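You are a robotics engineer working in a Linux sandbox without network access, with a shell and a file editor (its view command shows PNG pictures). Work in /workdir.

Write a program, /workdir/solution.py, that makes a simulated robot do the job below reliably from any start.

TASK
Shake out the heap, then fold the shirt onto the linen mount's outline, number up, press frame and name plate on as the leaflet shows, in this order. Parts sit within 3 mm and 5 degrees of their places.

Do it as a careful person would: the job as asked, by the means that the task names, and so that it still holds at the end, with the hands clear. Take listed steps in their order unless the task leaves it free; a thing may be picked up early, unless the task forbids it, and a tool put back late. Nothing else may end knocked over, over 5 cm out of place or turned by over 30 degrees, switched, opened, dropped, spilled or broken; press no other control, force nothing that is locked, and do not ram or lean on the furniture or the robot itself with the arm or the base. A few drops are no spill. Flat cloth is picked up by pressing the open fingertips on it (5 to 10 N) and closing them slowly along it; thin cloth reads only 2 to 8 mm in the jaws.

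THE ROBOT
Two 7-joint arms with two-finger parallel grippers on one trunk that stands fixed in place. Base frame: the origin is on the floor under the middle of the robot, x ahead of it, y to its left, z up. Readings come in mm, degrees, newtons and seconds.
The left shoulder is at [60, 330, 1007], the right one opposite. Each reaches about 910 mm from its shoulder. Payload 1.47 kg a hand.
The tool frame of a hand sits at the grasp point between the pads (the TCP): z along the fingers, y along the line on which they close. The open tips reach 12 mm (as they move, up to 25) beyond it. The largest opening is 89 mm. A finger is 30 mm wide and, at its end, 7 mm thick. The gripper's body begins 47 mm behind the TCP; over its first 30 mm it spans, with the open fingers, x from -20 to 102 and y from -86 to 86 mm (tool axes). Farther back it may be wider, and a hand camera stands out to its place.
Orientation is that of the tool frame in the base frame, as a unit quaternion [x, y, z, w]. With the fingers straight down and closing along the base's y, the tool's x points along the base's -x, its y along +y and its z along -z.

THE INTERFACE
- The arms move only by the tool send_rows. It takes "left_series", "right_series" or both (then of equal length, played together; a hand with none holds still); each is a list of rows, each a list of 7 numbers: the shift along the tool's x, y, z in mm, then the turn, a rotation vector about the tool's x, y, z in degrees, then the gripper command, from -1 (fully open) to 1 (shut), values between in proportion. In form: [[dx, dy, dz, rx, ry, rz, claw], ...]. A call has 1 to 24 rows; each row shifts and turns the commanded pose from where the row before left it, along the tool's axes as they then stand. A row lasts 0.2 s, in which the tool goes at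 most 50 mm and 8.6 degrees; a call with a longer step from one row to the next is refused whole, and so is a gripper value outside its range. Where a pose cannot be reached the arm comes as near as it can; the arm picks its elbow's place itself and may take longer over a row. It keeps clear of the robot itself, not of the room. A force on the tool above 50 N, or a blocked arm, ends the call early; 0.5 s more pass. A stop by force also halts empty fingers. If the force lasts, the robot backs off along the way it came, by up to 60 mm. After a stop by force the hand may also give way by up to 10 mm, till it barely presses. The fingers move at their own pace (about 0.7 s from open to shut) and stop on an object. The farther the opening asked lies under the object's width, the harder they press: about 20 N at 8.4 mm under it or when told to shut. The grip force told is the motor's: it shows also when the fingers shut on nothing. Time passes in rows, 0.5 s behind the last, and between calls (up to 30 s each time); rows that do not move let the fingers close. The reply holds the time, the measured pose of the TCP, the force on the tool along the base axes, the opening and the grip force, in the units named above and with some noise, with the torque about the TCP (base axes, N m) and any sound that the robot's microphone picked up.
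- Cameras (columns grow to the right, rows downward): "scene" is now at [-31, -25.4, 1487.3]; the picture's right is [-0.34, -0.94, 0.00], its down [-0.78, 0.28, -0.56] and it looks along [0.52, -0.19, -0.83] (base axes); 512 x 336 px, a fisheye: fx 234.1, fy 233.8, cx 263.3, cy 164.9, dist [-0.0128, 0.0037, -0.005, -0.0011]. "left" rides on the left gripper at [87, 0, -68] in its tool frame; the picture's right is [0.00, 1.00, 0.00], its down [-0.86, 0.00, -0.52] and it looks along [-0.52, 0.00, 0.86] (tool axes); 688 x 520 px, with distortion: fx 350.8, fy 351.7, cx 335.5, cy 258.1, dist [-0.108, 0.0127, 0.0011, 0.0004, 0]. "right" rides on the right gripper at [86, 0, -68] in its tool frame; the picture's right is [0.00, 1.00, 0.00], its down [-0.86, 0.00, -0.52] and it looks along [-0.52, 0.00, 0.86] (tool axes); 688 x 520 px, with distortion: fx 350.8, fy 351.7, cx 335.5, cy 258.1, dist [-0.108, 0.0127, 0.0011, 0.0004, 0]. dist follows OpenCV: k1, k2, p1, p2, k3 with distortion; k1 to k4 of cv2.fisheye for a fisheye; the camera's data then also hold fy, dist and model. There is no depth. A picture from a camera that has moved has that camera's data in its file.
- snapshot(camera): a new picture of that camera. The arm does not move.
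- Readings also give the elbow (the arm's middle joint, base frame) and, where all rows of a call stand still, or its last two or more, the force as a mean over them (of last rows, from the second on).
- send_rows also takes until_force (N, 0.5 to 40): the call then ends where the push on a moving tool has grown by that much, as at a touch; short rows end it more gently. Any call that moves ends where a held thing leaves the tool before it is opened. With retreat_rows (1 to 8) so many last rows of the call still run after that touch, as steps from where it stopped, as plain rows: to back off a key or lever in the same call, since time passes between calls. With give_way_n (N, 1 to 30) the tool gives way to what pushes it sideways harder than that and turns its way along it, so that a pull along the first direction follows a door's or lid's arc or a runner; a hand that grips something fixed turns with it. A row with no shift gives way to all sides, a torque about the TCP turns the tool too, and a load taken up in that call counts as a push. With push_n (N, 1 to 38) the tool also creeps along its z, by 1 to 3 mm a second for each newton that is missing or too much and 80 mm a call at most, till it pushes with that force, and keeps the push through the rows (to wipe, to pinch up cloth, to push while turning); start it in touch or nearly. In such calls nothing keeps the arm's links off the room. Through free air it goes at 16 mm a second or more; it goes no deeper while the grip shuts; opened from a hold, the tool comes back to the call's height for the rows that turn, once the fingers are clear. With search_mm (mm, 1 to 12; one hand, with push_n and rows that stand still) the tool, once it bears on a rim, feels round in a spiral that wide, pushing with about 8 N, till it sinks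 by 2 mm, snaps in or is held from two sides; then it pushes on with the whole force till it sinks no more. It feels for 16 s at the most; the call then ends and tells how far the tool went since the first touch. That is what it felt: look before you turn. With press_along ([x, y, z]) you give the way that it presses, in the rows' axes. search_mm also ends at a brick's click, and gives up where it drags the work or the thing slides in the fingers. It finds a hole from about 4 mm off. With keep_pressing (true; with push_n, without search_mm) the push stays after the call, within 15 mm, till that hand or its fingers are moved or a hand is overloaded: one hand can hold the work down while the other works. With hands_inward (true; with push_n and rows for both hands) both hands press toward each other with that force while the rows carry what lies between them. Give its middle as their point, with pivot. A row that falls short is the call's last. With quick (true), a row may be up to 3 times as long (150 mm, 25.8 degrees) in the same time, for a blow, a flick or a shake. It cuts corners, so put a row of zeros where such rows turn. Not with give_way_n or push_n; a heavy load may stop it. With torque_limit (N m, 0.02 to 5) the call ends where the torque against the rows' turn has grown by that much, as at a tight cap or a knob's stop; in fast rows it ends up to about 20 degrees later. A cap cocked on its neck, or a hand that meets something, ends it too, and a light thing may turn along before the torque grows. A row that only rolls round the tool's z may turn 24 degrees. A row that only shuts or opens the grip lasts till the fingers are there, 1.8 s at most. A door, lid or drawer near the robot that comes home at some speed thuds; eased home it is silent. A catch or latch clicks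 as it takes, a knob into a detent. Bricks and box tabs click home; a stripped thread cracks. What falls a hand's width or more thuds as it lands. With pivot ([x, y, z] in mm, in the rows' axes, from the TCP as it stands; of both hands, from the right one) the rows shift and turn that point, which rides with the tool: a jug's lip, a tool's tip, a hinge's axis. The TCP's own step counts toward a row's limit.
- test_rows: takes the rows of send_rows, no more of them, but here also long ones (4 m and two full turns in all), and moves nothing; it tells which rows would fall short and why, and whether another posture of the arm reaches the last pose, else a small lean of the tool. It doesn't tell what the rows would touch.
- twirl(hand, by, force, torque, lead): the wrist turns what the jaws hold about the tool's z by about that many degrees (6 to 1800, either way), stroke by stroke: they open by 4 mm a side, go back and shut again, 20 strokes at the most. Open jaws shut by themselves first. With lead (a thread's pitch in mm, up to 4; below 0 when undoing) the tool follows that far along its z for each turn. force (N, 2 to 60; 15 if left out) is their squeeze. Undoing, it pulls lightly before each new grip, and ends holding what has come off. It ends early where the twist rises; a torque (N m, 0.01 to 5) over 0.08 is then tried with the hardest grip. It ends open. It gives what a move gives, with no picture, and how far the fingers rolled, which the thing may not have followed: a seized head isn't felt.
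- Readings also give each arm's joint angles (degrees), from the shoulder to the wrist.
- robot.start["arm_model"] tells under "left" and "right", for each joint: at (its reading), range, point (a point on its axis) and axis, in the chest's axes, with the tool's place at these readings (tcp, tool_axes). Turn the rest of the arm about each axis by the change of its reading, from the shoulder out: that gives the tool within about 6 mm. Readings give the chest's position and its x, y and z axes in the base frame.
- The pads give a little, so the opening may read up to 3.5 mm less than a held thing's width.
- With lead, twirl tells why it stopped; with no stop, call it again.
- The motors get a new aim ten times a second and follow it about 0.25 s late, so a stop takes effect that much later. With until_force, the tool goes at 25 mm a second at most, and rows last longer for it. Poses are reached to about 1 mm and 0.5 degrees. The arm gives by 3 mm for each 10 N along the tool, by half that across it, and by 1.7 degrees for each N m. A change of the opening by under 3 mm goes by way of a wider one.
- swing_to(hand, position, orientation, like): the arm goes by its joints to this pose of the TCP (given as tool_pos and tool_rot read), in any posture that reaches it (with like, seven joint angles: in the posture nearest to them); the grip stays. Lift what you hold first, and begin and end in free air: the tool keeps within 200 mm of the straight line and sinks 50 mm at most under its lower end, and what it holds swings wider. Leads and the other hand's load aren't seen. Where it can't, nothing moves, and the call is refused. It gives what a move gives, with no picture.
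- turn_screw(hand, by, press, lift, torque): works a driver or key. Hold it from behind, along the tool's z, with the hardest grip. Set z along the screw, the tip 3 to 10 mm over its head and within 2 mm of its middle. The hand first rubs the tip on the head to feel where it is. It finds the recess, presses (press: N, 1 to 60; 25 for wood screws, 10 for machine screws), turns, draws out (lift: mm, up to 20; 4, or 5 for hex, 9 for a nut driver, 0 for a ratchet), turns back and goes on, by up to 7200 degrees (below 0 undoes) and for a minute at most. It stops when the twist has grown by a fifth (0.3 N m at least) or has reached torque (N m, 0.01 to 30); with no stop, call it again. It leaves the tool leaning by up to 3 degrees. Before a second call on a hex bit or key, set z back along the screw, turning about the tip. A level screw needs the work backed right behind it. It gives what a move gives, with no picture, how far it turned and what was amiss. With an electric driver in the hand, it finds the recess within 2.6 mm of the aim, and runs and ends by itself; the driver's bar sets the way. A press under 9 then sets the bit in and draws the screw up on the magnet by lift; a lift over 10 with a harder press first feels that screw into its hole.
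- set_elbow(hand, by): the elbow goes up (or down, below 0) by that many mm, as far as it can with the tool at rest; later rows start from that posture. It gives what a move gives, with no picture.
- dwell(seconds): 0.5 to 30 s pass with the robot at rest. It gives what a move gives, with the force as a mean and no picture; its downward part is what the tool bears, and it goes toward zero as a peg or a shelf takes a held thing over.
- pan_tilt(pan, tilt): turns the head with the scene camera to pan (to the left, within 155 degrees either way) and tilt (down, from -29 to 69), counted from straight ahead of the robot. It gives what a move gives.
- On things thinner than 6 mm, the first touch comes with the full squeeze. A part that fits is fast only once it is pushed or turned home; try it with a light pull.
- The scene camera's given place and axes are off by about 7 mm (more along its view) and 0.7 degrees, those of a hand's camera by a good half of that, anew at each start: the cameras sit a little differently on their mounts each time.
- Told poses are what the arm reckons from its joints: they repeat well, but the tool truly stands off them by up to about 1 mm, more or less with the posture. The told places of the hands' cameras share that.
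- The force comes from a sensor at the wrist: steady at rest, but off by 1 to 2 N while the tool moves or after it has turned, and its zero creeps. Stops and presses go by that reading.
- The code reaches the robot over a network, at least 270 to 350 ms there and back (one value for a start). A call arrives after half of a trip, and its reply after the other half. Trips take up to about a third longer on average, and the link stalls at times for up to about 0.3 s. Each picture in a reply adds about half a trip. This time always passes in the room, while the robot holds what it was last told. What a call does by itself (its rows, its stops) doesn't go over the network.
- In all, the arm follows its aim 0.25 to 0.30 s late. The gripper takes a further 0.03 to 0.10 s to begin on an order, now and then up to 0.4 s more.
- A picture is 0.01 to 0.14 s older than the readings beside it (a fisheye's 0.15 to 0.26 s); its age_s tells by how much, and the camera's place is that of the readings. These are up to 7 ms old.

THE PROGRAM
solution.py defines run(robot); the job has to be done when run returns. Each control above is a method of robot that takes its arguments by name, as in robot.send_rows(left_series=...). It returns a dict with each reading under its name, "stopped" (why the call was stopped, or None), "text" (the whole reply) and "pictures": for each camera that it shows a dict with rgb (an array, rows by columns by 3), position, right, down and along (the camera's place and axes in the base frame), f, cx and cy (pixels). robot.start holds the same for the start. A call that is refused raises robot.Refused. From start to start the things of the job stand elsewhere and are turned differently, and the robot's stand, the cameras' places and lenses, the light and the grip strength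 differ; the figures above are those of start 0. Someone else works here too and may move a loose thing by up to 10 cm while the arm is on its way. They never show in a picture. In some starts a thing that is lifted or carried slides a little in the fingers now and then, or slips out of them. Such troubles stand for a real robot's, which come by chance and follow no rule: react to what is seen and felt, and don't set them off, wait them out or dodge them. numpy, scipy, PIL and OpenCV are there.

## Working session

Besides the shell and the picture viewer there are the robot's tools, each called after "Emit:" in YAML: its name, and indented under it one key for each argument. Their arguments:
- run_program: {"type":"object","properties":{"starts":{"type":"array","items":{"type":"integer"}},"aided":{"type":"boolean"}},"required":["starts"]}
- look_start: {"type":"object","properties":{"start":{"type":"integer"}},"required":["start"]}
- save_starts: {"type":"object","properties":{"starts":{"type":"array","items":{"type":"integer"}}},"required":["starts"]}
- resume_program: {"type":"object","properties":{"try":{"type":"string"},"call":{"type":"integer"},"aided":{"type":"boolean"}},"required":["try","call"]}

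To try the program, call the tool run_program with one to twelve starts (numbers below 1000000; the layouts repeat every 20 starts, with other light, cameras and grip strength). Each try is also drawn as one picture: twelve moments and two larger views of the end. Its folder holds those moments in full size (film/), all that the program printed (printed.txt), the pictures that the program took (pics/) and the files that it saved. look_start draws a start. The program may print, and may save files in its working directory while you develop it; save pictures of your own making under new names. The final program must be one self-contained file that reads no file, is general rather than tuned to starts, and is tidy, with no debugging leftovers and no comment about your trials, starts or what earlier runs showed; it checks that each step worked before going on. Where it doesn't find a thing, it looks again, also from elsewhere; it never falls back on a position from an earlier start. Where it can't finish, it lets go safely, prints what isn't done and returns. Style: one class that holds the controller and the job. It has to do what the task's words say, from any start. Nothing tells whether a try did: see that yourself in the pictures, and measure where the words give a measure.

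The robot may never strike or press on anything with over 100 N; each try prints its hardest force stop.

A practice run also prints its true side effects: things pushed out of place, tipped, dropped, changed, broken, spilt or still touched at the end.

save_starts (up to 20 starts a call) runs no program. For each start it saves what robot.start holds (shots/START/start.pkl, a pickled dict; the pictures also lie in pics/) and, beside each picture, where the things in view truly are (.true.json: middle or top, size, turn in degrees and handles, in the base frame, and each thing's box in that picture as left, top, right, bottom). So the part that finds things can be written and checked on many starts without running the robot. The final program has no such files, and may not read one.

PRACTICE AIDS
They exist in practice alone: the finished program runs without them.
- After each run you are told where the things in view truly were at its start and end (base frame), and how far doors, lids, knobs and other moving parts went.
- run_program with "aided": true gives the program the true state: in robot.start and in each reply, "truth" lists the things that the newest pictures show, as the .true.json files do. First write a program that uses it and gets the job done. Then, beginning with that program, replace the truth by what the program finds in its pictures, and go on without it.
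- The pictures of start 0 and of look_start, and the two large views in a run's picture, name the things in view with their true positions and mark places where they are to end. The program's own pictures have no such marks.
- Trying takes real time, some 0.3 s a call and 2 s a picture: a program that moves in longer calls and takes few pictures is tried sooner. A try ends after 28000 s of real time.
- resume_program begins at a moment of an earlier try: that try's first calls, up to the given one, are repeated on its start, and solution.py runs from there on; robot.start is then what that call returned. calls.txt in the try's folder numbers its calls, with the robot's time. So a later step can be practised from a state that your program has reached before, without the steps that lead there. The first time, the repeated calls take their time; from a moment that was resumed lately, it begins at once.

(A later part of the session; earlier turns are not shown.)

```bash
cd /workdir && cat src/a_geometry.py && cat dev/t6.py && cat dev/build.sh && ls dev
```

```text
"""Shakes out a shirt, folds it onto a linen mount, then presses on the frame and its name plate.

Lengths are in mm and angles in degrees, in the robot's base frame.
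"""
from collections import namedtuple
from contextlib import suppress

import cv2
import numpy as np
from scipy import ndimage
from scipy.optimize import least_squares
from scipy.spatial.transform import Rotation

HANDS = ("left", "right")
SIDE = {"left": 1, "right": -1}
OTHER = {"left": "right", "right": "left"}
X, Y, Z = np.eye(3)

# The robot
SHOULDER = {hand: np.array([60.0, 330.0 * SIDE[hand], 1007.0]) for hand in HANDS}
WRIST = 250.0                               # from the TCP back to the wrist
EASY_REACH = (255.0, 690.0)                 # shoulder to wrist, neither cramped nor stretched
TIP = 24.5                                  # the fingertips beyond the TCP, up to half open
FINGER = 30.0                               # its width
CAMERA = np.array([87.0, 0.0, -68.0])
BODY = np.array([[x, y * s, -47.0] for x, y in ((102, 25), (20, 70), (-20, 70)) for s in (1, -1)])

# The things: sizes as (along x, along y), heights above the table
TABLE = 740.0
DESK = ((170.0, -900.0), (766.0, 640.0))    # the part of the table in front of the leaflet
PAD_TOP = 18.0
LINEN_TOP = 27.0
BOARD_TOP = 11.0                            # what the frame and the plate lie on at first
SEAT_TOP = 20.0                             # what the frame stands on once it is home
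FRAME_HEIGHT = 72.0
GLASS = 11.0                                # its depth under the rim
RAIL = 18.0
PLATE_HEIGHT = 12.0                         # with its pins
PINS = 6.0
PIN_SPAN = 44.0
HEM = 305.0
LENGTH = 435.0
COLLAR = 105.0                              # between its tips
STRIP = 165.0                               # the width with the sides folded in; the last fold spreads it
FOLDED = (220.0, 180.0)
PATIENCE = 1500.0                           # seconds after which the shirt is not shaken out anew

Pose = namedtuple("Pose", "place heading lean roll gap")
Cloth = namedtuple("Cloth", "edge points print")
Shape = namedtuple("Shape", "name size colour band contrast")


class Mishap(Exception):
    """A step went wrong and has to be begun again."""


# ---- Geometry

def turn(degrees):
    """The rotation about the vertical."""
    return Rotation.from_euler("z", degrees, degrees=True).as_matrix()


def fingers_down(heading, lean=0.0, roll=0.0):
    """Tool axes with the camera's side toward heading; lean moves the wrist to that side, roll to the left of it."""
    return Rotation.from_euler("ZYX", np.stack([heading, lean, -roll], -1), degrees=True).as_matrix() * [1, -1, -1]


def axes_of(pose):
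    return fingers_down(pose.heading, pose.lean, pose.roll)


def between(first, second, part):
    return Pose(*(a + (b - a) * part for a, b in zip(first, second)))


def moved(pose, by, **changes):
    return pose._replace(place=pose.place + by, **changes)


def at(xy, z):
    """Points of the table's plane, raised to z."""
    xy = np.asarray(xy, float)[..., :2]
    return np.concatenate([xy, np.broadcast_to(z, xy.shape[:-1])[..., None]], -1)


def unit(v):
    return np.asarray(v, float) / max(np.linalg.norm(v), 1e-9)


def heading_of(v):
    return np.degrees(np.arctan2(v[..., 1], v[..., 0]))


def toward(heading):
    return np.array([np.cos(np.radians(heading)), np.sin(np.radians(heading))])


def wrapped(degrees, period=360.0):
    return (degrees + period / 2) % period - period / 2


def placed(pose, points):
    """Points of a thing's own plane on the table, for its pose (x, y, yaw)."""
    return np.asarray(points, float) @ turn(pose[2])[:2, :2].T + pose[:2]


def local(pose, points):
    """The inverse of placed."""
    return (np.asarray(points, float) - pose[:2]) @ turn(pose[2])[:2, :2]


def beyond(pose, size, points):
    """How far points lie outside a rectangle; below 0 within it."""
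    return (np.abs(local(pose, points)) - np.array(size) / 2).max(-1)


def grid(low, high, step):
    """Points of a box as an array [along x, along y, ..., coordinate]."""
    return np.stack(np.meshgrid(*(np.arange(a, b, step) for a, b in zip(low, high)), indexing="ij"), -1)


# ---- Pictures

def corrected(view, offset):
    """A picture whose camera is shifted and turned, in its own axes, by offset."""
    axes = view["told_axes"]
    return dict(view, place=view["told_place"] + offset[:3] @ axes,
                axes=Rotation.from_rotvec(offset[3:], degrees=True).as_matrix() @ axes)


def project(view, points):
    """The pixels of points in space."""
    c = (np.asarray(points, float) - view["place"]) @ view["axes"].T
    x, y = np.moveaxis(c[..., :2] / np.maximum(c[..., 2:], 1.0), -1, 0)
    r2, d = x * x + y * y, view["dist"]
    if view["model"] == "fisheye":
        r = np.sqrt(r2) + 1e-9
        t = np.arctan(r)
        k = t * np.polyval([d[3], d[2], d[1], d[0], 1], t * t) / r
        u, v = x * k, y * k
    else:
        k = np.where(r2 < 4, np.polyval([d[4], d[1], d[0], 1], r2), 10.0)
        u = x * k + 2 * d[2] * x * y + d[3] * (r2 + 2 * x * x)
        v = y * k + 2 * d[3] * x * y + d[2] * (r2 + 2 * y * y)
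    return np.stack([u * view["f"] + view["cx"], v * view["fy"] + view["cy"]], -1)


def sample(view, points):
    """The colours that a picture shows at points in space; NaN where it does not see them."""
    pixels = np.clip(project(view, points), -1e4, 1e4).astype(np.float32)
    return cv2.remap(view["rgb"], pixels.reshape(len(points), -1, 2), None, cv2.INTER_LINEAR,
                     borderValue=(np.nan,) * 3).reshape(points.shape)


def redness(rgb):
    return np.log((rgb[..., 0] + 8) / (rgb[..., 1] + 8))


def blueness(rgb):
    return np.log((rgb[..., 2] + 8) / (rgb[..., 1] + 8))


MOUNT = Shape("mount", (253.0, 213.0), lambda rgb: np.where(blueness(rgb) > 0.05, np.nan, -redness(rgb)), 16.0, 0.035)
PAD = Shape("mount's pad", (312.0, 272.0), lambda rgb: np.where(blueness(rgb) > 0.05, np.nan, redness(rgb)), 10.0, 0.08)
FRAME = Shape("frame", (291.0, 251.0), lambda rgb: redness(rgb) + blueness(rgb), 16.0, 0.05)
PLATE = Shape("name plate", (16.0, 66.0), lambda rgb: -redness(rgb) - blueness(rgb), 6.0, 0.1)


def find_band(view, shape, z, near, radius):
    """Pose and contrast of the rectangle near that place whose border shows most of the shape's colour."""
    step, half = shape.band / 4, np.array(shape.size) / 2
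    reach = np.ceil((np.hypot(*half) + 2 * shape.band) / step) * step
    points = grid(np.subtract(near[:2], radius + reach), np.add(near[:2], radius + reach), step)
    image = shape.colour(sample(view, at(points, z)))
    seen = np.isfinite(image).astype(np.float32)
    image = np.nan_to_num(np.clip(image, -1.2, 1.2)).astype(np.float32)
    offsets = grid((-reach, -reach), (reach + step / 2,) * 2, step)
    allowed = np.abs(points - near[:2]).max(-1) <= radius

    def mean(region):
        total, share = (cv2.filter2D(layer, -1, region.astype(np.float32) / region.sum()) for layer in (image, seen))
        return np.where(share > 0.3, total / np.maximum(share, 0.3), np.nan)

    best = (None, -np.inf)
    for yaw in range(-30, 31, 3):
        q = local(np.array([0, 0, yaw]), offsets)
        depth, across = (np.abs(q) - half).max(-1), (np.abs(q) - half).argmax(-1)
        sides = [(across == axis) & (q[..., axis] * sign > 0) & (np.abs(depth) < shape.band)
                 for axis in (0, 1) for sign in (-1, 1)]
        steps = np.nan_to_num([mean(side & (depth <= 0)) - mean(side & (depth > 0)) for side in sides])
        score = np.where(allowed, (np.minimum(steps, 6 * shape.contrast).mean(0) + steps.min(0)) / 2, -1)
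        where = np.unravel_index(score.argmax(), score.shape)
        if score[where] > best[1]:
            best = (np.array([*points[where], yaw], float), float(score[where]))
    return best


def edge_marks(view, shape, z, pose, reach):
    """Finds a rectangle's sides near their expected places, four marks on each.

    A mark is a ray in the camera's axes, with the axis and sign of its side.
    """
    marks, across = [], np.arange(-reach - 4, reach + 4.1, 0.25)
    for axis in (0, 1):
        along = np.linspace(-0.4, 0.4, 96) * shape.size[1 - axis]
        for sign in (-1, 1):
            q = np.zeros((len(along), len(across), 2))
            q[..., axis], q[..., 1 - axis] = sign * (shape.size[axis] / 2 + across), along[:, None]
            profiles = shape.colour(sample(view, at(placed(pose, q), z)).reshape(4, 24, -1, 3).mean(1))
            for profile, middle in zip(profiles, q.reshape(4, 24, -1, 2).mean(1)):
                if np.isfinite(profile).all():
                    k = 16 + ndimage.gaussian_filter1d(profile, 4, order=1)[16:-16].argmin()
                    marks.append([*view["axes"] @ (at(placed(pose, middle[k]), z) - view["place"]), axis, sign])
    return np.array(marks).reshape(-1, 5)


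def mark_errors(view, marks, shape, z, pose):
    """How far each mark lies outside its side of the rectangle."""
    rays = marks[:, :3] @ view["axes"]
    hits = view["place"][:2] + rays[:, :2] * ((z - view["place"][2]) / rays[:, 2:])
    axis = marks[:, 3].astype(int)
    return local(pose, hits)[np.arange(len(marks)), axis] * marks[:, 4] - np.array(shape.size)[axis] / 2


def robust_fit(errors, start, spread):
    """The values with the least errors, outliers aside; spread is how far each is expected from its start."""
    values, weights = start, 1.0
    for scale in (3.0, 1.0, 0.6, 0.6):
        values = least_squares(lambda v: np.concatenate([weights * errors(v) / 0.4, (v - start) / spread]), values).x
        weights = 1 / (1 + (errors(values) / scale) ** 2)
    return values


def find_rectangle(view, shape, z, near, radius):
    """The pose of a rectangle with its top at about z, its marks, and that top's seeming height; or None."""
    pose, contrast = find_band(view, shape, z, near, radius)
    if contrast < shape.contrast:
        return None
    values = np.array([*pose, z])
    for reach in (shape.band / 2, shape.band / 4):
        marks = edge_marks(view, shape, values[3], values[:3], reach)
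        if len(marks) < 10:
            return None
        values = robust_fit(lambda v: mark_errors(view, marks, shape, v[3], v[:3]), values, np.array([20, 20, 10, 8]))
    agree = np.abs(mark_errors(view, marks, shape, values[3], values[:3])) < 1.5
    return (values[:3], marks, values[3]) if agree.sum() >= 9 else None


def fit_camera(sights, shape, z, pose):
    """A rectangle's pose and the camera's offset, from pairs of a view and its marks."""
    def errors(v):
        return np.concatenate([mark_errors(corrected(view, v[4:]), marks, shape, z, v[:3]) - v[3] for view, marks in sights])

    values = robust_fit(errors, np.array([*pose, *np.zeros(7)]), np.array([50, 50, 10, 0.5, 3, 3, 4, 0.3, 0.3, 0.3]))
    return values[:3], values[4:], np.mean(np.abs(errors(values)) < 1.0)
class Trial(Dev):
    CAP = 5200
    refused = False
    def require(self, fact, complaint):
        if not fact:
            self.note("REQUIRE FAILED", complaint)
            if not any(w in complaint for w in ("neatly", "outline's size", "folded straight")): raise Mishap(complaint)
    def see_packet(self, xy, heading):
        r = super().see_packet(xy, heading)
        if np.linalg.norm(xy - self.mount[:2]) < 1:
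            q = local(self.mount, r[0].edge)
            self.note("ONMOUNT sides", (np.abs([q.min(0), q.max(0)]) - np.array(FOLDED) / 2).round().tolist(), "size", round(r[2]), round(r[3]), "print", local(self.mount, r[0].print).mean(0).round())
        return r
    def seat_frame(self, rails, home):
        if self.sid % 2 and not self.refused:
            self.refused = True
            self.move(self.on_rails(rails, self.mount, {hand: home[hand] + 20 for hand in HANDS}), 12)
            self.frame, self.rim = self.mount.copy(), SEAT_TOP + FRAME_HEIGHT
            raise Mishap("pretended")
        return super().seat_frame(rails, home)
    def run(self):
        self.note(self.persist(self.survey, self.halt, 3))
        m = self.persist(self.mount_shirt, self.put_cloth_down, 1)
        if time.time() - self.t0 < (2650 if not m else 3200):
            self.note("AGAIN", m); self.put_cloth_down(); m = self.persist(self.mount_shirt, self.put_cloth_down, 1)
        print("shirt", m); self.note("RESULT", m)
        if m: return
        for step in (self.fit_frame, self.fit_plate):
            m = self.persist(step, self.set_down, 6)
            print(step.__name__, m); self.note("RESULT", m)
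            if m: break
#!/bin/sh
# usage: build.sh trialfile
cd /workdir; cat src/[a-y]_*.py dev/hooks.py "$1" > solution.py; python3 -m py_compile solution.py && wc -l solution.py
base.py
build.sh
cam.py
e1.py
e2.py
e3.py
e4.py
e5.py
e6.py
e7.py
grid.py
h.py
hooks.py
jumps.py
kin.py
lg.py
mock.py
neck.py
pick.py
rounds.py
seq.py
sheet.py
stages.py
sub.py
t1.py
t2.py
t3.py
t4.py
t5.py
t6.py
tails.py
tv.py
widths.py
```

```bash
cd /workdir && cat dev/hooks.py && sed -n 1,60p runs/018_start101/log.txt | cut -c1-200 && cat dev/h.py
```

```text
# ======== development hooks ========
import os, re, time, pickle, traceback
class Dev(ShirtFramer):
    CAP = 1e9
    def __init__(self, robot):
        super().__init__(robot)
        m = re.search(r"start(\d+)", os.getcwd())
        self.sid = int(m.group(1)) if m else -1
        self.logf, self.t0, self.k, self.stack, self.truth = open("log.txt", "a"), time.time(), 0, [], {}
        for name in dir(ShirtFramer):
            if name[0] != "_" and name not in QUIET and callable(getattr(ShirtFramer, name)):
                setattr(self, name, self.traced(name, getattr(self, name)))
    def note(self, *a): print(*a, file=self.logf, flush=True)
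    def brief(self, v):
        if isinstance(v, Cloth): return f"Cloth(A={len(v.points)*4/100:.0f},print={len(v.print)*4})"
        if isinstance(v, np.ndarray): return str(np.round(v, 1).tolist()) if v.size < 13 else f"arr{v.shape}"
        if isinstance(v, dict): return "view" if "rgb" in v else "{" + ",".join(f"{k}:{self.brief(x)}" for k, x in v.items()) + "}"
        if isinstance(v, (list, tuple)): return "(" + ",".join(map(self.brief, v)) + ")"
        if isinstance(v, float): return f"{v:.1f}"
        return getattr(v, "__name__", None) or str(v)
    def traced(self, name, f):
        def g(*a, **kw):
            self.note(" " * len(self.stack) + f"> {name}{self.brief(a)} {self.brief(kw) if kw else ''}"); self.stack.append(name)
            try: r = f(*a, **kw)
            except Mishap as e:
                self.note(" " * len(self.stack) + f"! {name}: {e}"); raise
            finally: self.stack.pop()
            if r is not None: self.note(" " * len(self.stack) + f"< {name} = {self.brief(r)}")
            return r
        return g
    def keep(self, r):
        for t in r.get("truth") or []: self.truth[t["name"]] = t
    def call(self, control, **kw):
        if time.time() - self.t0 > self.CAP:
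            self.note("TIME CAP"); raise SystemExit
        try: super().call(control, **kw)
        except Mishap as e:
            self.note("      REFUSED", control, self.brief({k: v for k, v in kw.items() if "series" not in k}), e); raise
        self.k += 1
        r = self.reading; self.keep(r)
        opts = {k: v for k, v in kw.items() if "series" not in k and k not in ("orientation", "like", "position")}
        n = max([len(v) for k, v in kw.items() if "series" in k] + [0])
        s = f"      #{self.k} {control} {n} {self.brief(opts)} t={r['clock']} real={time.time()-self.t0:.0f}"
        for h in HANDS:
            if h + "_series" in kw or kw.get("hand") == h:
                p = np.array(r[h + "_tool_pos"]); a = self.aim[h]
                s += f"\n         {h[0]} {np.round(p).astype(int).tolist()} h{a.heading:.0f} l{a.lean:.0f} r{a.roll:.0f} e{np.round(p - self.sent[h][0],1).tolist()} F{r[h+'_force']} g{r[h+'_finger_gap']}/{r[h+'_finger_force']:.0f} q{np.round(r[h+'_joint angles']).astype(int).tolist()} el{np.round(r[h+'_elbow']).astype(int).tolist()}"
        extra = [l for l in r["text"].split("\n") if not re.match(r"(clock|left_|right_|chest|head|left joints|right joints)", l)]
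        if extra: s += "\n         TEXT " + " | ".join(extra)[:400]
        self.note(s)
    def look(self, camera):
        snap = self.robot.snapshot
        class Tap:
            def snapshot(_, camera):
                self.shot = snap(camera=camera); return self.shot
        robot, self.robot = self.robot, Tap()
        try: view = super().look(camera)
        finally: self.robot = robot
        self.k += 1; self.keep(self.shot)
        if self.k < 8: self.note("SHOT", sorted(self.shot), self.shot["text"][:300].replace("\n", " | "))
        tag = "-".join([s for s in self.stack if s not in ("run", "look_down", "see_shirt", "see_hanging", "locate")][-1:])
        name = f"p{self.k:03d}_{tag}_{camera[0]}"
        cv2.imwrite(name + ".png", np.asarray(self.shot["pictures"][camera]["rgb"])[:, :, ::-1])
        pickle.dump(dict(view={k: v for k, v in view.items() if k != "rgb"}, truth=self.shot.get("truth"), aim={h: tuple(p) for h, p in self.aim.items()},
                         mount=self.mount, frame=self.frame, rim=self.rim, lane=self.lane, table=self.table, offset=self.offset), open(name + ".pkl", "wb"))
        t = [t for t in self.shot.get("truth") or [] if t["name"] == "blue team shirt"]
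        self.note("      pic", name, *([np.array(t[0]["own_corners"] + [t[0]["neck"]]).astype(int).tolist(), {k: v for k, v in t[0].items() if k not in ("name", "centre", "corners", "own_corners", "neck", "box")}] if t else []))
        for t in self.shot.get("truth") or []:
            if t["name"] in ("glazed box frame", "name plate", "box frame board", "linen mount") and {"fit_frame", "fit_plate", "stand_plate", "pick_plate"} & set(self.stack):
                self.note("        true", t["name"], t["centre"], t["yaw"] + 90, t["tilt"], t["foot_top_z"])
        return view
    def film(self, tag):
        self.stack.append(tag); self.look("scene"); self.stack.pop()
QUIET = "swing park hampered lift_off on_rails astride halt persist pick_tip call measured holds plan row play move take_up_pose shifted ground reach tips resting look look_down in_line span trace shake release note require found listen feel_down touching push_down".split()
def run(robot):
    job = Trial(robot)
    try: job.run()
    except SystemExit: pass
    except Exception:
        job.note(traceback.format_exc()); print("CRASH")
> run() 
 > survey() 
      #1 swing_to 0 {hand:left} t=5.0 real=4
         l [400, 400, 1120] h180 l0 r-0 e[11.9, 455.7, 41.0] F[0.2, -0.7, -1.2] g88.8/0 q[-15, -24, 2, 115, 1, 89, 78] el[-10, 309, 1296]
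      #2 send_rows 2 {} t=6.8 real=6
         l [400, 400, 1120] h90 l0 r0 e[0.4, -0.5, -0.1] F[0.1, -0.9, -1.1] g88.4/0 q[-15, -24, 2, 116, 1, 89, 77] el[-11, 309, 1295]
      #3 swing_to 0 {hand:right} t=9.9 real=9
         r [400, -401, 1120] h-180 l0 r-0 e[317.6, 221.9, 66.1] F[-0.8, 0.3, 0.2] g88.8/0 q[-16, -24, 3, 116, 1, 89, 77] el[-10, -307, 1295]
      #4 send_rows 2 {} t=12.4 real=10
         r [400, -400, 1119] h-90 l0 r0 e[0.1, 0.4, -0.6] F[-0.9, 0.3, -0.2] g88.8/0 q[-16, -24, 3, 116, 1, 89, 77] el[-10, -307, 1295]
      #5 pan_tilt 0 {pan:-8,tilt:52} t=14.1 real=12
  > calibrate(left,(mount,(253.0,213.0),<lambda>,16.0,0.0),27.0,((400,250),(400,100),(400,400))) 
   > locate((mount,(253.0,213.0),<lambda>,16.0,0.0),27.0,((400,250),(400,100),(400,400)),left) 
      #6 swing_to 0 {hand:left} t=16.1 real=13
         l [339, 249, 1075] h90 l0 r0 e[-61.8, -150.1, -44.9] F[0.2, -1.2, -1.2] g88.8/0 q[33, -53, -7, 145, -15, 72, 30] el[-107, 445, 1225]
SHOT ['pictures', 'stopped', 'taken', 'text', 'truth'] taken
      pic p007_calibrate_l [[329, -101, 742], [383, -95, 741], [435, -195, 741], [339, -18, 741], [484, -120, 744]] {'top_z': 838.0, 'lies_open': 0.2}
   < locate = ([381.4, 247.2, 0.3],23.2)
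      #8 swing_to 0 {hand:left} t=19.5 real=23
         l [321, 262, 1095] h-0 l-18 r-0 e[-17.3, 12.9, 20.2] F[0.1, -1.1, -1.3] g88.4/0 q[14, -57, 0, 144, 0, 75, 0] el[-150, 382, 1211]
      pic p009_calibrate_l [[329, -101, 742], [383, -95, 741], [435, -195, 741], [339, -18, 741], [484, -120, 744]] {'top_z': 838.0, 'lies_open': 0.2}
      #10 swing_to 0 {hand:left} t=23.9 real=31
         l [342, 199, 1025] h-15 l-18 r-0 e[21.0, -62.9, -69.8] F[0.5, -0.8, -0.9] g88.4/0 q[57, -36, -14, 140, -27, 79, 102] el[-2, 447, 1273]
      pic p011_calibrate_l [[329, -101, 742], [383, -95, 741], [435, -195, 741], [339, -18, 741], [484, -120, 744]] {'top_z': 838.0, 'lies_open': 0.2}
      #12 swing_to 0 {hand:left} t=27.1 real=35
         l [408, 192, 1065] h51 l-18 r-0 e[65.9, -7.8, 39.6] F[0.2, -0.3, -1.0] g88.4/0 q[22, -8, 6, 109, -10, 94, 144] el[66, 321, 1304]
      pic p013_calibrate_l [[329, -101, 742], [383, -95, 741], [435, -195, 741], [339, -18, 741], [484, -120, 744]] {'top_z': 838.0, 'lies_open': 0.2}
  < calibrate = [380.5, 248.6, 0.3]
  > calibrate(right,(frame,(291.0,251.0),<lambda>,16.0,0.1),83.0,((410,-441.4),(410,-311.4),(410,-571.4))) 
   > locate((frame,(291.0,251.0),<lambda>,16.0,0.1),83.0,((410,-441.4),(410,-311.4),(410,-571.4)),right) 
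      #14 swing_to 0 {hand:left} t=30.9 real=42
         l [400, 400, 1120] h116 l-18 r-0 e[-8.5, 208.5, 54.7] F[-0.3, -0.7, -1.2] g88.4/0 q[-16, -24, 3, 115, 1, 89, 77] el[-10, 307, 1296]
      #15 swing_to 0 {hand:right} t=34.0 real=45
         r [349, -442, 1132] h-90 l0 r0 e[-51.5, -42.1, 12.1] F[-1.3, 0.7, 0.3] g88.8/0 q[-28, -45, 0, 132, 9, 77, -28] el[-91, -249, 1250]
      pic p016_calibrate_r [[329, -101, 742], [383, -95, 741], [435, -195, 741], [339, -18, 741], [484, -120, 744]] {'top_z': 838.0, 'lies_open': 0.2}
   < locate = ([418.6, -469.9, -0.4],86.6)
      #17 swing_to 0 {hand:right} t=37.5 real=51
         r [361, -447, 1152] h0 l-18 r0 e[12.2, -5.3, 20.3] F[-1.7, 0.6, -0.3] g88.8/0 q[-21, -43, 0, 128, 0, 76, 0] el[-91, -273, 1257]
      pic p018_calibrate_r [[329, -101, 742], [383, -95, 741], [435, -195, 741], [339, -18, 741], [484, -120, 744]] {'top_z': 838.0, 'lies_open': 0.2}
      #19 swing_to 0 {hand:right} t=41.6 real=57
         r [415, -409, 1082] h-21 l-18 r0 e[53.9, 38.3, -70.1] F[-0.7, 0.3, -0.2] g88.8/0 q[-16, -26, 12, 125, -13, 78, 83] el[-15, -298, 1293]
      pic p020_calibrate_r [[329, -101, 742], [383, -95, 741], [435, -195, 741], [339, -18, 741], [484, -120, 744]] {'top_z': 838.0, 'lies_open': 0.2}
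      #21 swing_to 0 {hand:right} t=45.1 real=63
         r [473, -441, 1121] h-86 l-18 r0 e[58.2, -32.2, 39.7] F[-0.3, 0.0, -0.2] g88.8/0 q[-9, 3, 0, 86, -11, 104, 142] el[129, -340, 1296]
      pic p022_calibrate_r [[329, -101, 742], [383, -95, 741], [435, -195, 741], [339, -18, 741], [484, -120, 744]] {'top_z': 838.0, 'lies_open': 0.2}
  < calibrate = [413.7, -471.3, -0.4]
None
 > mount_shirt() 
  > shake_out() 
   > see_shirt([440.0, -109.9]) 
      #23 swing_to 0 {hand:left} t=47.9 real=68
         l [400, 345, 1120] h90 l0 r-0 e[0.6, -55.4, 0.4] F[0.4, -0.5, -0.9] g88.8/0 q[-4, -26, 1, 116, 0, 89, 87] el[-19, 324, 1294]
      #24 swing_to 0 {hand:right} t=50.4 real=74
         r [400, -455, 1120] h-151 l-18 r0 e[-72.7, -14.4, -1.1] F[-0.7, 0.4, 0.0] g88.8/0 q[-22, -21, 2, 113, 0, 88, 70] el[7, -307, 1299]
      #25 swing_to 0 {hand:right} t=52.8 real=76
         r [378, -110, 1168] h-90 l-0 r0 e[-21.9, 345.4, 48.2] F[-0.9, 0.3, -0.4] g88.8/0 q[38, -27, 3, 114, -11, 79, 41] el[-9, -381, 1292]
      pic p026_shake_out_r [[329, -101, 742], [383, -95, 741], [435, -195, 741], [339, -18, 741], [484, -120, 744]] {'top_z': 838.0, 'lies_open': 0.2}
   < see_shirt = Cloth(A=292,print=92)
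   > hem_spots(arr(330, 2)) 
   > flat_pose(Cloth(A=292,print=92),150) 
import sys; sys.argv=['x']
exec(open('/workdir/dev/sheet.py').read().split("if __name__")[0])
def trace(f,th=3):
    v,d=ld2(f); xy=v['place'][:2]
    P=grid(np.maximum(xy-450,DESK[0]),np.minimum(xy+450,DESK[1]),2.0)
    c,p=cloth_masks(sample(v,at(P,ground(d,P)+th)),2.0)
    return (Cloth(border(c,P),P[c],P[p]) if c.sum()>400 else None),d
```

```bash
cd /workdir && cat src/b_cloth.py src/d_shirt.py
```

```text
# ---- The outline of cloth

def disc(radius):
    return cv2.getStructuringElement(cv2.MORPH_ELLIPSE, (2 * radius + 1, 2 * radius + 1))


def cloth_masks(colours, cell):
    """The largest blue patch with its print filled in, and that print; cell is a pixel's size."""
    colours = cv2.GaussianBlur(colours, (0, 0), 0.8)
    blue = cv2.morphologyEx((blueness(colours) > 0.12).astype(np.uint8), cv2.MORPH_OPEN, disc(1))
    labels, count = ndimage.label(cv2.morphologyEx(blue, cv2.MORPH_CLOSE, disc(round(9 / cell))))
    if count == 0:
        return labels > 0, labels > 0
    cloth = ndimage.binary_fill_holes(labels == 1 + np.bincount(labels.ravel())[1:].argmax())
    inner = cv2.erode(cloth.astype(np.uint8), disc(round(6 / cell))) > 0
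    red = colours[..., 0]
    return cloth, inner & (red > 1.9 * np.nanmedian(red[cloth])) & (blueness(colours) < 0.15)


def border(mask, points):
    """The edge of a patch as points 2 mm apart, running anticlockwise."""
    cells = max(cv2.findContours(mask.astype(np.uint8), cv2.RETR_EXTERNAL, cv2.CHAIN_APPROX_NONE)[0], key=len)[:, 0]
    line = ndimage.gaussian_filter1d(points[cells[:, 1], cells[:, 0]], 1.0, axis=0, mode="wrap")
    if cv2.contourArea(line.astype(np.float32), oriented=True) < 0:
        line = line[::-1]
    line = np.vstack([line, line[:1]])
    run = np.concatenate([[0], np.cumsum(np.linalg.norm(np.diff(line, axis=0), axis=1))])
    return np.stack([np.interp(np.arange(0, run[-1], 2.0), run, c) for c in line.T], -1)


def bends(edge, arm):
    """How far the edge turns at each point, between chords of that length, and the way into the cloth there."""
    before, after = (np.roll(edge, k * round(arm / 2), 0) - edge for k in (1, -1))
    bend = wrapped(heading_of(after) - heading_of(-before))
    return bend, toward(heading_of(-before) + bend / 2 + 90).T


def corners(edge):
    """Indices of the edge's outward corners."""
    bend = bends(edge, 36)[0]
    return np.flatnonzero((bend > 38) & (bend == ndimage.maximum_filter1d(bend, 25, mode="wrap")))


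def tip(edge, distance):
    """Index of the point that is both far out, by the given distances, and sharp."""
    return int((distance + 0.3 * np.minimum(bends(edge, 30)[0], 110)).argmax())


def straightness(edge, start, count):
    """How far a stretch of the edge strays from its chord, and the chord."""
    piece = edge[(start + np.arange(count + 1)) % len(edge)]
    chord = piece[-1] - piece[0]
    return np.abs((piece - piece[0]) @ unit([-chord[1], chord[0]])).max(), chord


def find_hem(edge, heading=None):
    """Indices of the hem's two corners, the cloth lying left of the way from the first to the second, or None.

    Where that way's heading is known, a less tidy hem will do.
    """
    best, found = 65 if heading is None else 110, None
    for first in corners(edge):
        for second in corners(edge):
            stray, chord = straightness(edge, first, (second - first) % len(edge))
            short = HEM - np.linalg.norm(chord)
            if not -28 < short < 60 or (heading is not None and abs(wrapped(heading_of(chord) - heading)) > 30):
                continue
            sides = [straightness(edge, first - 70, 70), straightness(edge, second, 70)]
            bend = [wrapped(k * (heading_of(side) - heading_of(chord))) for k, (_, side) in zip((-1, 1), sides)]
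            faults = sorted(2 * side_stray + abs(b - 90) for (side_stray, _), b in zip(sides, bend))
            fault = stray + max(short / 2, -short) + faults[0] + faults[1] / 2
            if fault < best:
                best, found = fault, (first, second)
    return found


def fit_body(edge, pose, width, length):
    """Refines the pose of a straight-sided end of the cloth; its x runs from the end's middle along the cloth.

    Also tells the width, and how far the end and the sides stray from straight lines.
    """
    def errors(values, end, sides):
        q = local(values[:3], edge)
        return np.concatenate([0.5 * q[end, 0], np.abs(q[sides, 1]) - values[3] / 2])

    values = np.array([*pose, width])
    for slack in (40, 25):
        q = local(values[:3], edge)
        end = (np.abs(q[:, 0]) < slack) & (np.abs(q[:, 1]) < values[3] / 2 - 25)
        sides = (q[:, 0] > 30) & (q[:, 0] < length) & (np.abs(q[:, 1]) > values[3] / 4)
        if end.sum() < 20 or sides.sum() < 40:
            return values[:3], 0.0, np.inf
        values = least_squares(errors, values, args=(end, sides), loss="soft_l1", f_scale=3).x
    return values[:3], values[3], np.percentile(np.abs(errors(values, end, sides)), 90)


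def extent(cloth, pose):
    """How far the cloth runs along a pose's x."""
    return local(pose, cloth.edge)[:, 0].max()


def collar_tips(cloth, pose):
    """Where the collar's two tips lie across the axis of a shirt whose hem has that pose."""
    along, across = local(pose, cloth.edge).T
    end = across[along > along.max() - 25]
    middle = (end.min() + end.max()) / 2
    return across[[tip(cloth.edge, along - 1000 * (side * (across - middle) < 15)) for side in (-1, 1)]]


def side_edge(cloth, pose, side, places):
    """How far the cloth stands out from its axis at these places along it; side 1 is on the robot's left."""
    q = local(pose, cloth.edge) * (1, side * np.sign(toward(pose[2])[0]))
    return np.array([q[np.abs(q[:, 0] - x) < 10, 1].max(initial=0.0) for x in places])

    # ---- Handling cloth

    def trace(self, view, low, high, thickness=3.0):
        """The shirt as a picture shows it between two corners on the table."""
        points = grid(np.maximum(low, DESK[0]), np.minimum(high, DESK[1]), 2.0)
        cloth, printed = cloth_masks(sample(view, at(points, self.ground(points) + thickness)), 2.0)
        return Cloth(border(cloth, points), points[cloth], points[printed]) if cloth.sum() > 400 else None

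    def see_shirt(self, xy, height=520, thickness=3.0):
        """Looks down at the shirt, expected at xy, from above its middle."""
        self.park()
        for attempt in range(4):
            xy = np.clip(xy, (330, -550), (520, 450))
            view = self.look_down("left" if xy[1] > 0 else "right", xy, height)
            cloth = self.trace(view, xy - 450, xy + 450, thickness) or self.trace(self.look("scene"), *DESK)
            if cloth is None:
                xy = np.array([420, self.lane + 300 * (-1) ** attempt])
                continue
            middle = (cloth.edge.min(0) + cloth.edge.max(0)) / 2
            if cloth.edge[:, 0].max() > xy[0] + 0.44 * height:
                middle[0] = max(middle[0], xy[0] + 61)
            if attempt > 1 or np.all(np.abs(np.clip(middle, (330, -550), (520, 450)) - xy) < (60, 130)):
                return cloth
            xy = middle
        raise Mishap("the shirt is not found")

    def see_hanging(self, hands):
        """How far the shirt seems to hang below the hands, and the area of print that faces the robot."""
        top = np.mean([self.tips(hand) for hand in hands], 0)
        plane = grid((top[1] - 200, self.table + 20), (top[1] + 200, top[2]), 3.0)
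        cloth, printed = cloth_masks(sample(self.look("scene"), np.insert(plane, 0, top[0], axis=-1)), 3.0)
        if not cloth.any():
            raise Mishap("the shirt did not come up")
        return top[2] - plane[cloth][:, 1].min(), 9 * printed.sum()

    def hampered(self, spots):
        """Tells at which places the frame, the pad's steps or the table's ends are in a pinch's way."""
        return ((np.abs(beyond(self.frame, FRAME.size, spots)) < 15) | (np.abs(beyond(self.mount, PAD.size, spots) + 12) < 36)
                | (spots[..., 0] > DESK[1][0] - 45) | (spots[..., 0] < DESK[0][0] + 45))

    def touching(self, hand, spot, floor, heading, gap, lean=0.0):
        """The pose with the fingertips level and their lowest corners at that height."""
        pose = self.reach(hand, at(spot, floor), heading, (0, lean * SIDE[hand]), gap, level=True)
        return moved(pose, Z * FINGER / 2 * abs(np.sin(np.radians(pose.lean))))

    def pinch(self, spots, headings=None, gap=40.0, lean=0.0):
        """Presses the open fingertips on the cloth and closes them slowly; lean sets the wrists apart."""
        poses = {}
        for hand, spot in spots.items():
            floor = self.ground(spot + grid((-20, -20), (21, 21), 20)).max()
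            poses[hand] = self.touching(hand, spot, floor + 6, (headings or {}).get(hand), gap, lean)
        self.plan({hand: moved(pose, 110 * Z) for hand, pose in poses.items()}, 90)
        self.plan({hand: moved(pose, 12 * Z) for hand, pose in poses.items()})
        for _ in range(2):
            self.move(poses)
            self.plan(poses, rows=2)
            self.plan(self.shifted(poses, gap=0.0), rows=4)
            self.move(self.shifted(poses), push_n=6)
            poses = {hand: pose._replace(gap=gap + 25) for hand, pose in poses.items() if not self.holds(hand)}
            if not poses:
                return
            self.plan(self.shifted(poses, 20 * Z))
            self.plan(self.shifted(poses, gap=gap + 25), rows=3)
        raise Mishap("the fingers closed on nothing")

    def pinch_pair(self, left, right, lean=0.0):
        """Pinches two places, closing across the line between them."""
        spots, across = {"left": left, "right": right}, 90 + wrapped(heading_of(left - right) - 90)
        outward = {"left": across, "right": across - 180}
        headings = {hand: outward[hand] - 180 * SIDE[hand] * (outward[hand] * SIDE[hand] > 150) for hand in HANDS}
        self.park()
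        self.pinch(spots, headings, lean=lean)
        self.grip_turn = {hand: self.aim[hand].heading - across for hand in HANDS}

    def in_line(self, middle, height, span, across=90.0, lean=0.0):
        """Poses for both hands that hold an edge; across is the heading from the right hand to the left."""
        return {hand: self.reach(hand, at(middle + SIDE[hand] * span / 2 * toward(across), self.table + height),
                                 across + self.grip_turn[hand], (0, lean * SIDE[hand])) for hand in HANDS}

    def span(self):
        return np.linalg.norm(self.tips("left") - self.tips("right"))

    def shake(self, hands, rise):
        for by in (rise, -rise, rise, -rise):
            self.plan(self.shifted(hands, by * Z), 140)
        self.move(self.shifted(hands), rows=2)

    def release(self, hands, away=(0.0, 0.0)):
        """Opens the fingers, giving way so that they do not push the cloth, and lifts them off."""
        self.plan(self.shifted(hands, at(away, 0.0), gap=32.0), rows=2)
        self.plan(self.shifted(hands))
        self.plan(self.shifted(hands, at(away, 25.0)), 15)
        self.lift_off(hands, 110)

    def put_cloth_down(self):
        """Lowers whatever cloth is held, lets go and takes the hands away."""
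        self.halt()
        holding = [hand for hand in HANDS if self.holds(hand) and self.tips(hand)[2] > self.table + 130]
        with suppress(Mishap):
            if len(holding) == 1:
                self.plan(self.resting([OTHER[holding[0]]]), 90)
                self.plan({hand: self.reach(hand, at((430, self.lane), self.tips(hand)[2])) for hand in holding}, 60)
            self.move({hand: self.reach(hand, at(self.tips(hand), self.table + 120), self.aim[hand].heading) for hand in holding})
        with suppress(Mishap):
            self.release(HANDS)
            self.play()
        self.park()

    # ---- Shaking out

    def pick_tip(self, edge, distance):
        """The spot to pinch at the edge's farthest corner, or as near to it as the fingers can get."""
        spots = edge + 16 * bends(edge, 30)[1]
        return spots[(np.linalg.norm(spots - spots[tip(edge, distance)], axis=1) + 300 * self.hampered(spots)).argmin()]

    def dangle(self, hand):
        """Shakes the shirt in one hand, then trails it on the table; the other hand pinches its lowest corner."""
        side, other = SIDE[hand], OTHER[hand]
        under = np.array([430.0, side * max(side * self.lane - 50, -130)])
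        self.lift_off([hand], 180)
        self.plan({hand: self.reach(hand, at(under, self.table + 600), tilt=(0, 45 * side))} | self.resting([other]), 80)
        self.shake([hand], -130)
        length = self.see_hanging([hand])[0] - 35
        end = under + (0, side * 300)
        self.plan({hand: self.reach(hand, at(under, self.table + min(length + 55, 600)), tilt=(0, 35 * side))}, 70)
        self.plan({hand: self.reach(hand, at(end, self.table + max(length - 230, 120)), tilt=(0, 15 * side))}, 55)
        self.plan({other: self.reach(other, at(under, self.table + 240), gap=89.0, level=True)}, 100)
        self.move(self.shifted([other]))
        cloth = self.trace(self.look(other), under - 260, under + 260)
        if cloth is None:
            raise Mishap("the shirt's lowest corner is not seen")
        self.pinch({other: self.pick_tip(cloth.edge, -side * cloth.edge[:, 1])})
        return length

    def untangle(self, cloth, laid):
        """Passes the shirt from hand to hand by its lowest corner, till both hold it at its full length.

        Of a shirt that was laid out, the nearest corner hung free and so is not rolled up.
        """
        spot = self.pick_tip(cloth.edge, -cloth.edge[:, 0] if laid else np.linalg.norm(cloth.edge - cloth.points.mean(0), axis=1))
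        hand = "left" if spot[1] > self.lane / 2 else "right"
        self.park()
        self.pinch({hand: spot})
        for passes in range(5):
            if self.dangle(hand) > 425 - 15 * max(passes - 2, 0) or passes == 4:
                break
            self.plan(self.shifted([hand], gap=50.0), rows=2)
            self.plan(self.shifted([hand], (0, 60 * SIDE[hand], 50)) | self.shifted([OTHER[hand]], 60 * Z), 80)
            hand = OTHER[hand]
        self.grip_turn = {"left": 0.0, "right": -180.0}

    def stretch_and_lay(self):
        """Pulls the two held corners apart, shakes the shirt and draws it out on the table."""
        span = self.span()
        self.plan({hand: moved(self.aim[hand], Z * max(self.table + 150 - self.aim[hand].place[2], 0)) for hand in HANDS}, 60)
        self.plan(self.in_line((360, self.lane), 410, span, lean=20), 70)
        self.move(self.shifted(HANDS))
        self.move({hand: moved(self.aim[hand], SIDE[hand] * (540 - span) / 2 * Y) for hand in HANDS}, 10, until_force=3)
        span = self.span() - 8
        self.plan(self.in_line((360, self.lane), 410, span, lean=20))
        self.shake(HANDS, 120)
        self.plan(self.in_line((250, self.lane), 360, span, lean=20), 60)
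        self.plan(self.in_line((615, self.lane), 110, span), 60)
        self.plan(self.in_line((640, self.lane), 20, span - 20))
        self.release(HANDS)

    def far_corners(self, edge):
        """The corner that hung lowest and the held one farthest from it, if the shirt has unrolled that far."""
        ends = [self.pick_tip(edge, side * edge[:, 1] + edge[:, 0] / 2) for side in (1, -1)]
        depth = (edge - ends[0]) @ toward(heading_of(ends[0] - ends[1]) + 90)
        low = self.pick_tip(edge, depth)
        far = max(ends, key=lambda end: np.linalg.norm(end - low))
        return [low, far] if depth.max() > 215 and np.linalg.norm(far - low) > 340 else None

    def hem_spots(self, edge, heading=None):
        """The places to pinch at the hem's corners, if it shows."""
        hem = find_hem(edge, heading)
        if hem is None:
            return None
        first, second = edge[list(hem)]
        along = unit(second - first)
        inward = toward(heading_of(along) + 90)
        return [first + 18 * along + 14 * inward, second - 18 * along + 14 * inward]

    def hang_by_hem(self, left, right):
        """Lifts the shirt by its hem and shakes it; tells whether the number faces the robot."""
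        self.pinch_pair(left, right)
        span = np.linalg.norm(left - right)
        self.plan(self.shifted(HANDS, 150 * Z), 60)
        self.plan(self.in_line((360, self.lane), 530, span, lean=10), 70)
        self.shake(HANDS, -100)
        return self.see_hanging(HANDS)[1] > 1800

    def swap_hands(self):
        """Lays the hem down lengthwise, and gives the places where each hand takes the other's corner."""
        span, rim = self.span(), self.mount[1] - PAD.size[1] / 2
        self.plan(self.in_line((430, rim), 470, span, 45.0, 15), 70)
        self.plan(self.in_line((450, rim + 110), 380, span, 0.0, 20), 70)
        self.plan(self.in_line((450, rim - 170), 22, span, 0.0, 20), 60)
        self.release(HANDS, (0, -8))
        return self.found(self.hem_spots(self.see_shirt(np.array([450, rim - 50])).edge, 0.0), "the hem is not seen")

    def turn_sleeves_back(self):
        """Trails the hanging shirt's back on the table, so that its sleeves do not curl under its front."""
        span = self.span()
        self.plan(self.in_line((540, self.lane), 440, span, lean=10), 60)
        self.plan(self.in_line((270, self.lane), 150, span), 55)
        self.plan(self.in_line((250, self.lane), 480, span, lean=10), 55)

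    def lay_face_down(self):
        """Draws the hanging shirt out beside the mount, the collar toward the robot and a sleeve on the linen."""
        span, lane = self.span(), self.mount[1] - PAD.size[1] / 2 - 105
        self.plan(self.in_line((215, lane), 455, span, lean=10), 50)
        self.plan(self.shifted(HANDS), rows=2)
        self.plan(self.in_line((650, lane), 45, span), 60)
        self.plan(self.in_line((670, lane), 12, span), 20)
        self.release(HANDS, (8, 0))

    def flat_pose(self, cloth, shoulders):
        """The pose of the hem, if the shirt lies spread out face down with its shoulders at least that wide."""
        far = np.percentile(cloth.points[:, 0], 98)
        guess = (far + 8, cloth.points[cloth.points[:, 0] > far - 150, 1].mean(), 180.0)
        pose, width, stray = fit_body(cloth.edge, guess, HEM, 200)
        length, collar = extent(cloth, pose), collar_tips(cloth, pose)
        if (abs(width - HEM) > 25 or stray > 12 or length < LENGTH - 55 or abs(pose[2] - 180) > 15
                or abs(collar.mean()) > 35 or abs(np.ptp(collar) - COLLAR) > 30):
            return None
        pose[2] += np.degrees((collar.mean() + 5) / length)     # the folds draw the collar that far to the right
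        narrowest = min(side_edge(cloth, pose, side, [length - 65])[0] for side in (1, -1))
        return pose if len(cloth.print) < 100 and narrowest > shoulders else None

    def shake_out(self):
        """Brings the shirt from any state to lie flat; gives its outline and the pose of its hem."""
        where, done = np.array([440, self.lane]), []
        while self.reading["clock"] < PATIENCE:
            cloth = self.see_shirt(where)
            where, hem = np.array([480, self.lane + 40]), self.hem_spots(cloth.edge)
            pose = self.flat_pose(cloth, 150 - 15 * done.count("hem"))
            if pose is not None and "hem" in done:
                return cloth, pose
            try:
                if hem and done[-3:] != ["hem"] * 3 and done[-2:] != ["hem", "mishap"]:
                    done.append("hem")
                    if self.hang_by_hem(*sorted(hem, key=lambda spot: -spot[1])):
                        self.hang_by_hem(*self.swap_hands())
                    else:
                        self.turn_sleeves_back()
                    self.lay_face_down()
                    continue
                stretched = done[-1:] in (["untangle"], ["corners"]) and done[-3:] != ["corners"] * 3
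                corners_apart = stretched and self.far_corners(cloth.edge)
                if corners_apart:
                    done.append("corners")
                    self.pinch_pair(*sorted(corners_apart, key=lambda spot: -spot[1]))
                else:
                    done.append("untangle")
                    self.untangle(cloth, laid=len(done) > 1 and done[-2] != "mishap")
                self.stretch_and_lay()
            except Mishap:
                done.append("mishap")
                self.put_cloth_down()
        raise Mishap("the shirt does not come to lie flat")

    # ---- Folding

    def fold_over(self, targets, tilt, rest, arc):
        """Carries pinched edges over, sets them down and lets go; arc holds pairs of a share of the way and a rise."""
        starts = {hand: self.aim[hand] for hand in targets}
        ends = {hand: self.reach(hand, at(target, self.ground(target) + rest), starts[hand].heading, tilt[hand])
                for hand, target in targets.items()}
        for k in range(len(arc[min(targets)])):
            self.plan({hand: moved(between(starts[hand], ends[hand], arc[hand][k][0]), arc[hand][k][1] * Z) for hand in targets}, 30)
        self.plan(ends, 20)
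        way = np.mean([unit((ends[hand].place - starts[hand].place)[:2]) for hand in targets], 0)
        self.release(targets, 5 * way)

    def fold_side(self, cloth, pose, side):
        """Folds a sleeve and its side in; side is 1 for the one on the robot's left."""
        hand = "left" if side > 0 else "right"
        cross, length = OTHER[hand], extent(cloth, pose)

        def spot(along, out):
            return placed(pose, (along, -side * out))

        along = {hand: 34.0, cross: length - 118}
        out = {h: side_edge(cloth, pose, side, [along[h]])[0] - 17 for h in HANDS}
        while out[cross] > 150 and beyond(self.frame, FRAME.size, spot(along[cross], out[cross])) < 82:
            out[cross] -= 3
        self.park()
        self.pinch({cross: spot(along[cross], out[cross])}, {cross: 0.0})
        climbed = self.ground(spot(along[cross], out[cross])) - self.table
        self.plan(self.shifted([cross], 15 * Z), 15)
        aside = at(spot(along[cross], min(out[cross] - 15, 160)), self.table + 50 + climbed / 2)
        self.plan({cross: self.reach(cross, aside, self.aim[cross].heading, (0, -35 * side))}, 30)
        self.pinch({hand: spot(along[hand], out[hand])}, {hand: 0.0})
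        out[cross] += climbed / 3
        self.fold_over({h: spot(along[h], STRIP + 4 - out[h]) for h in HANDS},
                       {hand: (0, -10 * side), cross: (0, -25 * side)}, 15,
                       {hand: ((0.1, 18), (0.4, 32), (0.75, 22)), cross: ((0.2, 35), (0.45, 42), (0.8, 22))})

    def tuck_in(self, pose, side):
        """Draws a folded side farther in where it stands out."""
        for tucks in range(4):
            cloth = self.see_shirt(placed(pose, (LENGTH / 2, 0)), thickness=7)
            places = np.arange(15, extent(cloth, pose) - 20, 10)
            edge = side_edge(cloth, pose, side, places)
            excess = edge.max() - STRIP / 2
            if excess < 12 or tucks == 3:
                break
            hand = "left" if placed(pose, (0, 0))[1] + 200 * side > 0 else "right"
            along = np.clip(np.average(places, weights=np.maximum(edge - edge.max() + 6, 0) * (np.abs(places - places[edge.argmax()]) < 60)), 25, places[-1] - 15)
            start = edge.max() - 28
            self.park()
            self.pinch({hand: placed(pose, (along, -side * start))}, {hand: 0.0}, gap=30.0)
            self.fold_over({hand: placed(pose, (along, -side * (start - 1.6 * excess)))}, {hand: (0, 0)}, 15, {hand: ((0.3, 12), (0.7, 12))})
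        self.require(excess < 18 and np.percentile(edge, 30) > STRIP / 2 - 16, "a side is not folded straight")
        return cloth

    def fold_hem(self, cloth, pose):
        """Folds the hem up to the collar."""
        length = extent(cloth, pose)
        start = local(pose, cloth.edge)[:, 0].clip(-40, 40)
        start = np.percentile(start[start < 40], 35) + 14
        out = {hand: SIDE[hand] * (side_edge(cloth, pose, SIDE[hand], [start + 15])[0] - 26) for hand in HANDS}
        self.pinch_pair(*(placed(pose, (start, -out[hand])) for hand in HANDS), lean=12)
        end = 2 * (length - FOLDED[0]) - start
        self.fold_over({hand: placed(pose, (end, -out[hand])) for hand in HANDS}, {hand: (0, 12 * SIDE[hand]) for hand in HANDS}, 24,
                       dict.fromkeys(HANDS, ((0.12, 75), (0.4, 135), (0.65, 128), (0.9, 62))))

    def see_packet(self, xy, heading):
        """The folded shirt's outline, the pose of its fold with x toward the collar, its length and its width."""
        cloth = self.see_shirt(xy, 420, thickness=12)
        along = cloth.edge @ toward(heading)
        middle = (cloth.edge.min(0) + cloth.edge.max(0)) / 2
        guess = middle + toward(heading) * (np.percentile(along, 8) - middle @ toward(heading))
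        pose, width, _ = fit_body(cloth.edge, (*guess, heading), FOLDED[1], 170)
        return cloth, pose, extent(cloth, pose), width

    def lay_on_mount(self, fold, length, width):
        """Lifts the folded shirt by its fold and draws it onto the mount, collar first, so that the number comes up."""
        span, hang, inset = width - 54, length - 25, 14
        self.pinch_pair(*(placed(fold, (inset, -SIDE[hand] * span / 2)) for hand in HANDS), lean=12)
        across = 90 + wrapped(fold[2], 180)
        for along, rise in ((0.15, 0.35), (0.5, 0.78), (0.85, 1.05)):
            self.plan(self.in_line(placed(fold, (inset + along * hang, 0)), rise * hang, span, across, 12), 35)
        self.plan(self.in_line(placed(fold, (length - 20, 0)), LINEN_TOP + hang + 45, span, across, 12), 35)
        across, touch = 90 + self.mount[2], length / 2 + 23
        self.plan(self.in_line(placed(self.mount, (touch, 0)), LINEN_TOP + hang + 45, span, across, 12), 35)
        self.move(self.shifted(HANDS), rows=3)
        for along, rise in ((0.03, 1.05), (0.2, 0.85), (0.6, 0.5), (0.92, 0.17)):
            self.plan(self.in_line(placed(self.mount, (touch - along * hang, 0)), LINEN_TOP + rise * hang, span, across, 12), 30)
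        self.plan(self.in_line(placed(self.mount, (28 - length / 2, 0)), LINEN_TOP + 12, span, across, 12), 15)
        self.release(HANDS, -5 * toward(self.mount[2]))

    def pat_in(self, edge, depth):
        """Pushes edges that stand out to that depth within the outline, with the flat of the fingers; tells whether any did."""
        q = local(self.mount, edge)
        over = np.abs(q) - np.add(FOLDED, (8, 0)) / 2
        needed = over.max() > 7
        while over.max() > 7:
            k, axis = np.unravel_index(over.argmax(), over.shape)
            along = np.abs(q[:, 1 - axis] - q[k, 1 - axis])
            outward = np.sign(q[k, axis]) * np.eye(2)[axis]
            stretch = (along < 28) & (q @ outward > abs(q[k, axis]) - 5)
            spot = q[stretch].mean(0) * np.eye(2)[1 - axis] + abs(q[k, axis]) * outward
            hand = "left" if np.linalg.norm(placed(self.mount, spot) - SHOULDER["left"][:2]) > EASY_REACH[0] else "right"
            start, end = (self.touching(hand, placed(self.mount, spot + out * outward), self.table + LINEN_TOP + 1.5,
                                        self.mount[2] - 90 * SIDE[hand] * (axis == 0), 0.0) for out in (17, -depth - over[k, axis]))
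            if self.aim[hand].place[2] > self.table + 200:
                self.park([OTHER[hand]])
                self.swing(hand, moved(start, 130 * Z))
            self.plan({hand: moved(start, 55 * Z)})
            self.plan({hand: start}, 20)
            self.plan({hand: start})
            self.plan({hand: end}, 10)
            self.plan({hand: moved(end, at(turn(self.mount[2])[:2, :2] @ outward * 8, 0.0))})
            self.plan(self.shifted([hand], 55 * Z), 30)
            over[(along < 42) & (q @ outward > 0), axis] = 0
        return needed

    def tidy_shirt(self):
        """Pats the shirt into the mount's outline, and checks that it lies there neatly with its number up."""
        for pats in range(4):
            cloth, _, _, width = self.see_packet(self.mount[:2], self.mount[2])
            self.require(len(cloth.print) > 150 and beyond(self.mount, FOLDED, cloth.edge).max() < 45, "the fold came apart")
            if pats == 3 or not self.pat_in(cloth.edge, 4 * pats - 2):
                break
        q = local(self.mount, cloth.edge)
        sides = np.abs([q.min(0), q.max(0)]) - np.array(FOLDED) / 2
        self.require(sides.max() < 15 and sides.min() > -22 and np.abs(sides.sum(0)).max() < 23 and width > FOLDED[1] - 24
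                     and abs(local(self.mount, cloth.print)[:, 1].mean()) < 22, "the shirt does not lie neatly in the outline")

    def mount_shirt(self):
        """Shakes the shirt out, folds it as the leaflet shows and turns it over onto the mount."""
        cloth, pose = self.shake_out()
        for side in (-1, 1):
            self.fold_side(cloth, pose, side)
            cloth = self.tuck_in(pose, side)
        self.fold_hem(cloth, pose)
        _, fold, length, width = self.see_packet(placed(pose, (0.75 * LENGTH, 0)), pose[2])
        self.require(abs(length - FOLDED[0]) < 22 and -32 < width - FOLDED[1] < 20, "the folded shirt has not the outline's size")
        self.check_mount()
        self.lay_on_mount(fold, length, width)
        self.tidy_shirt()
```

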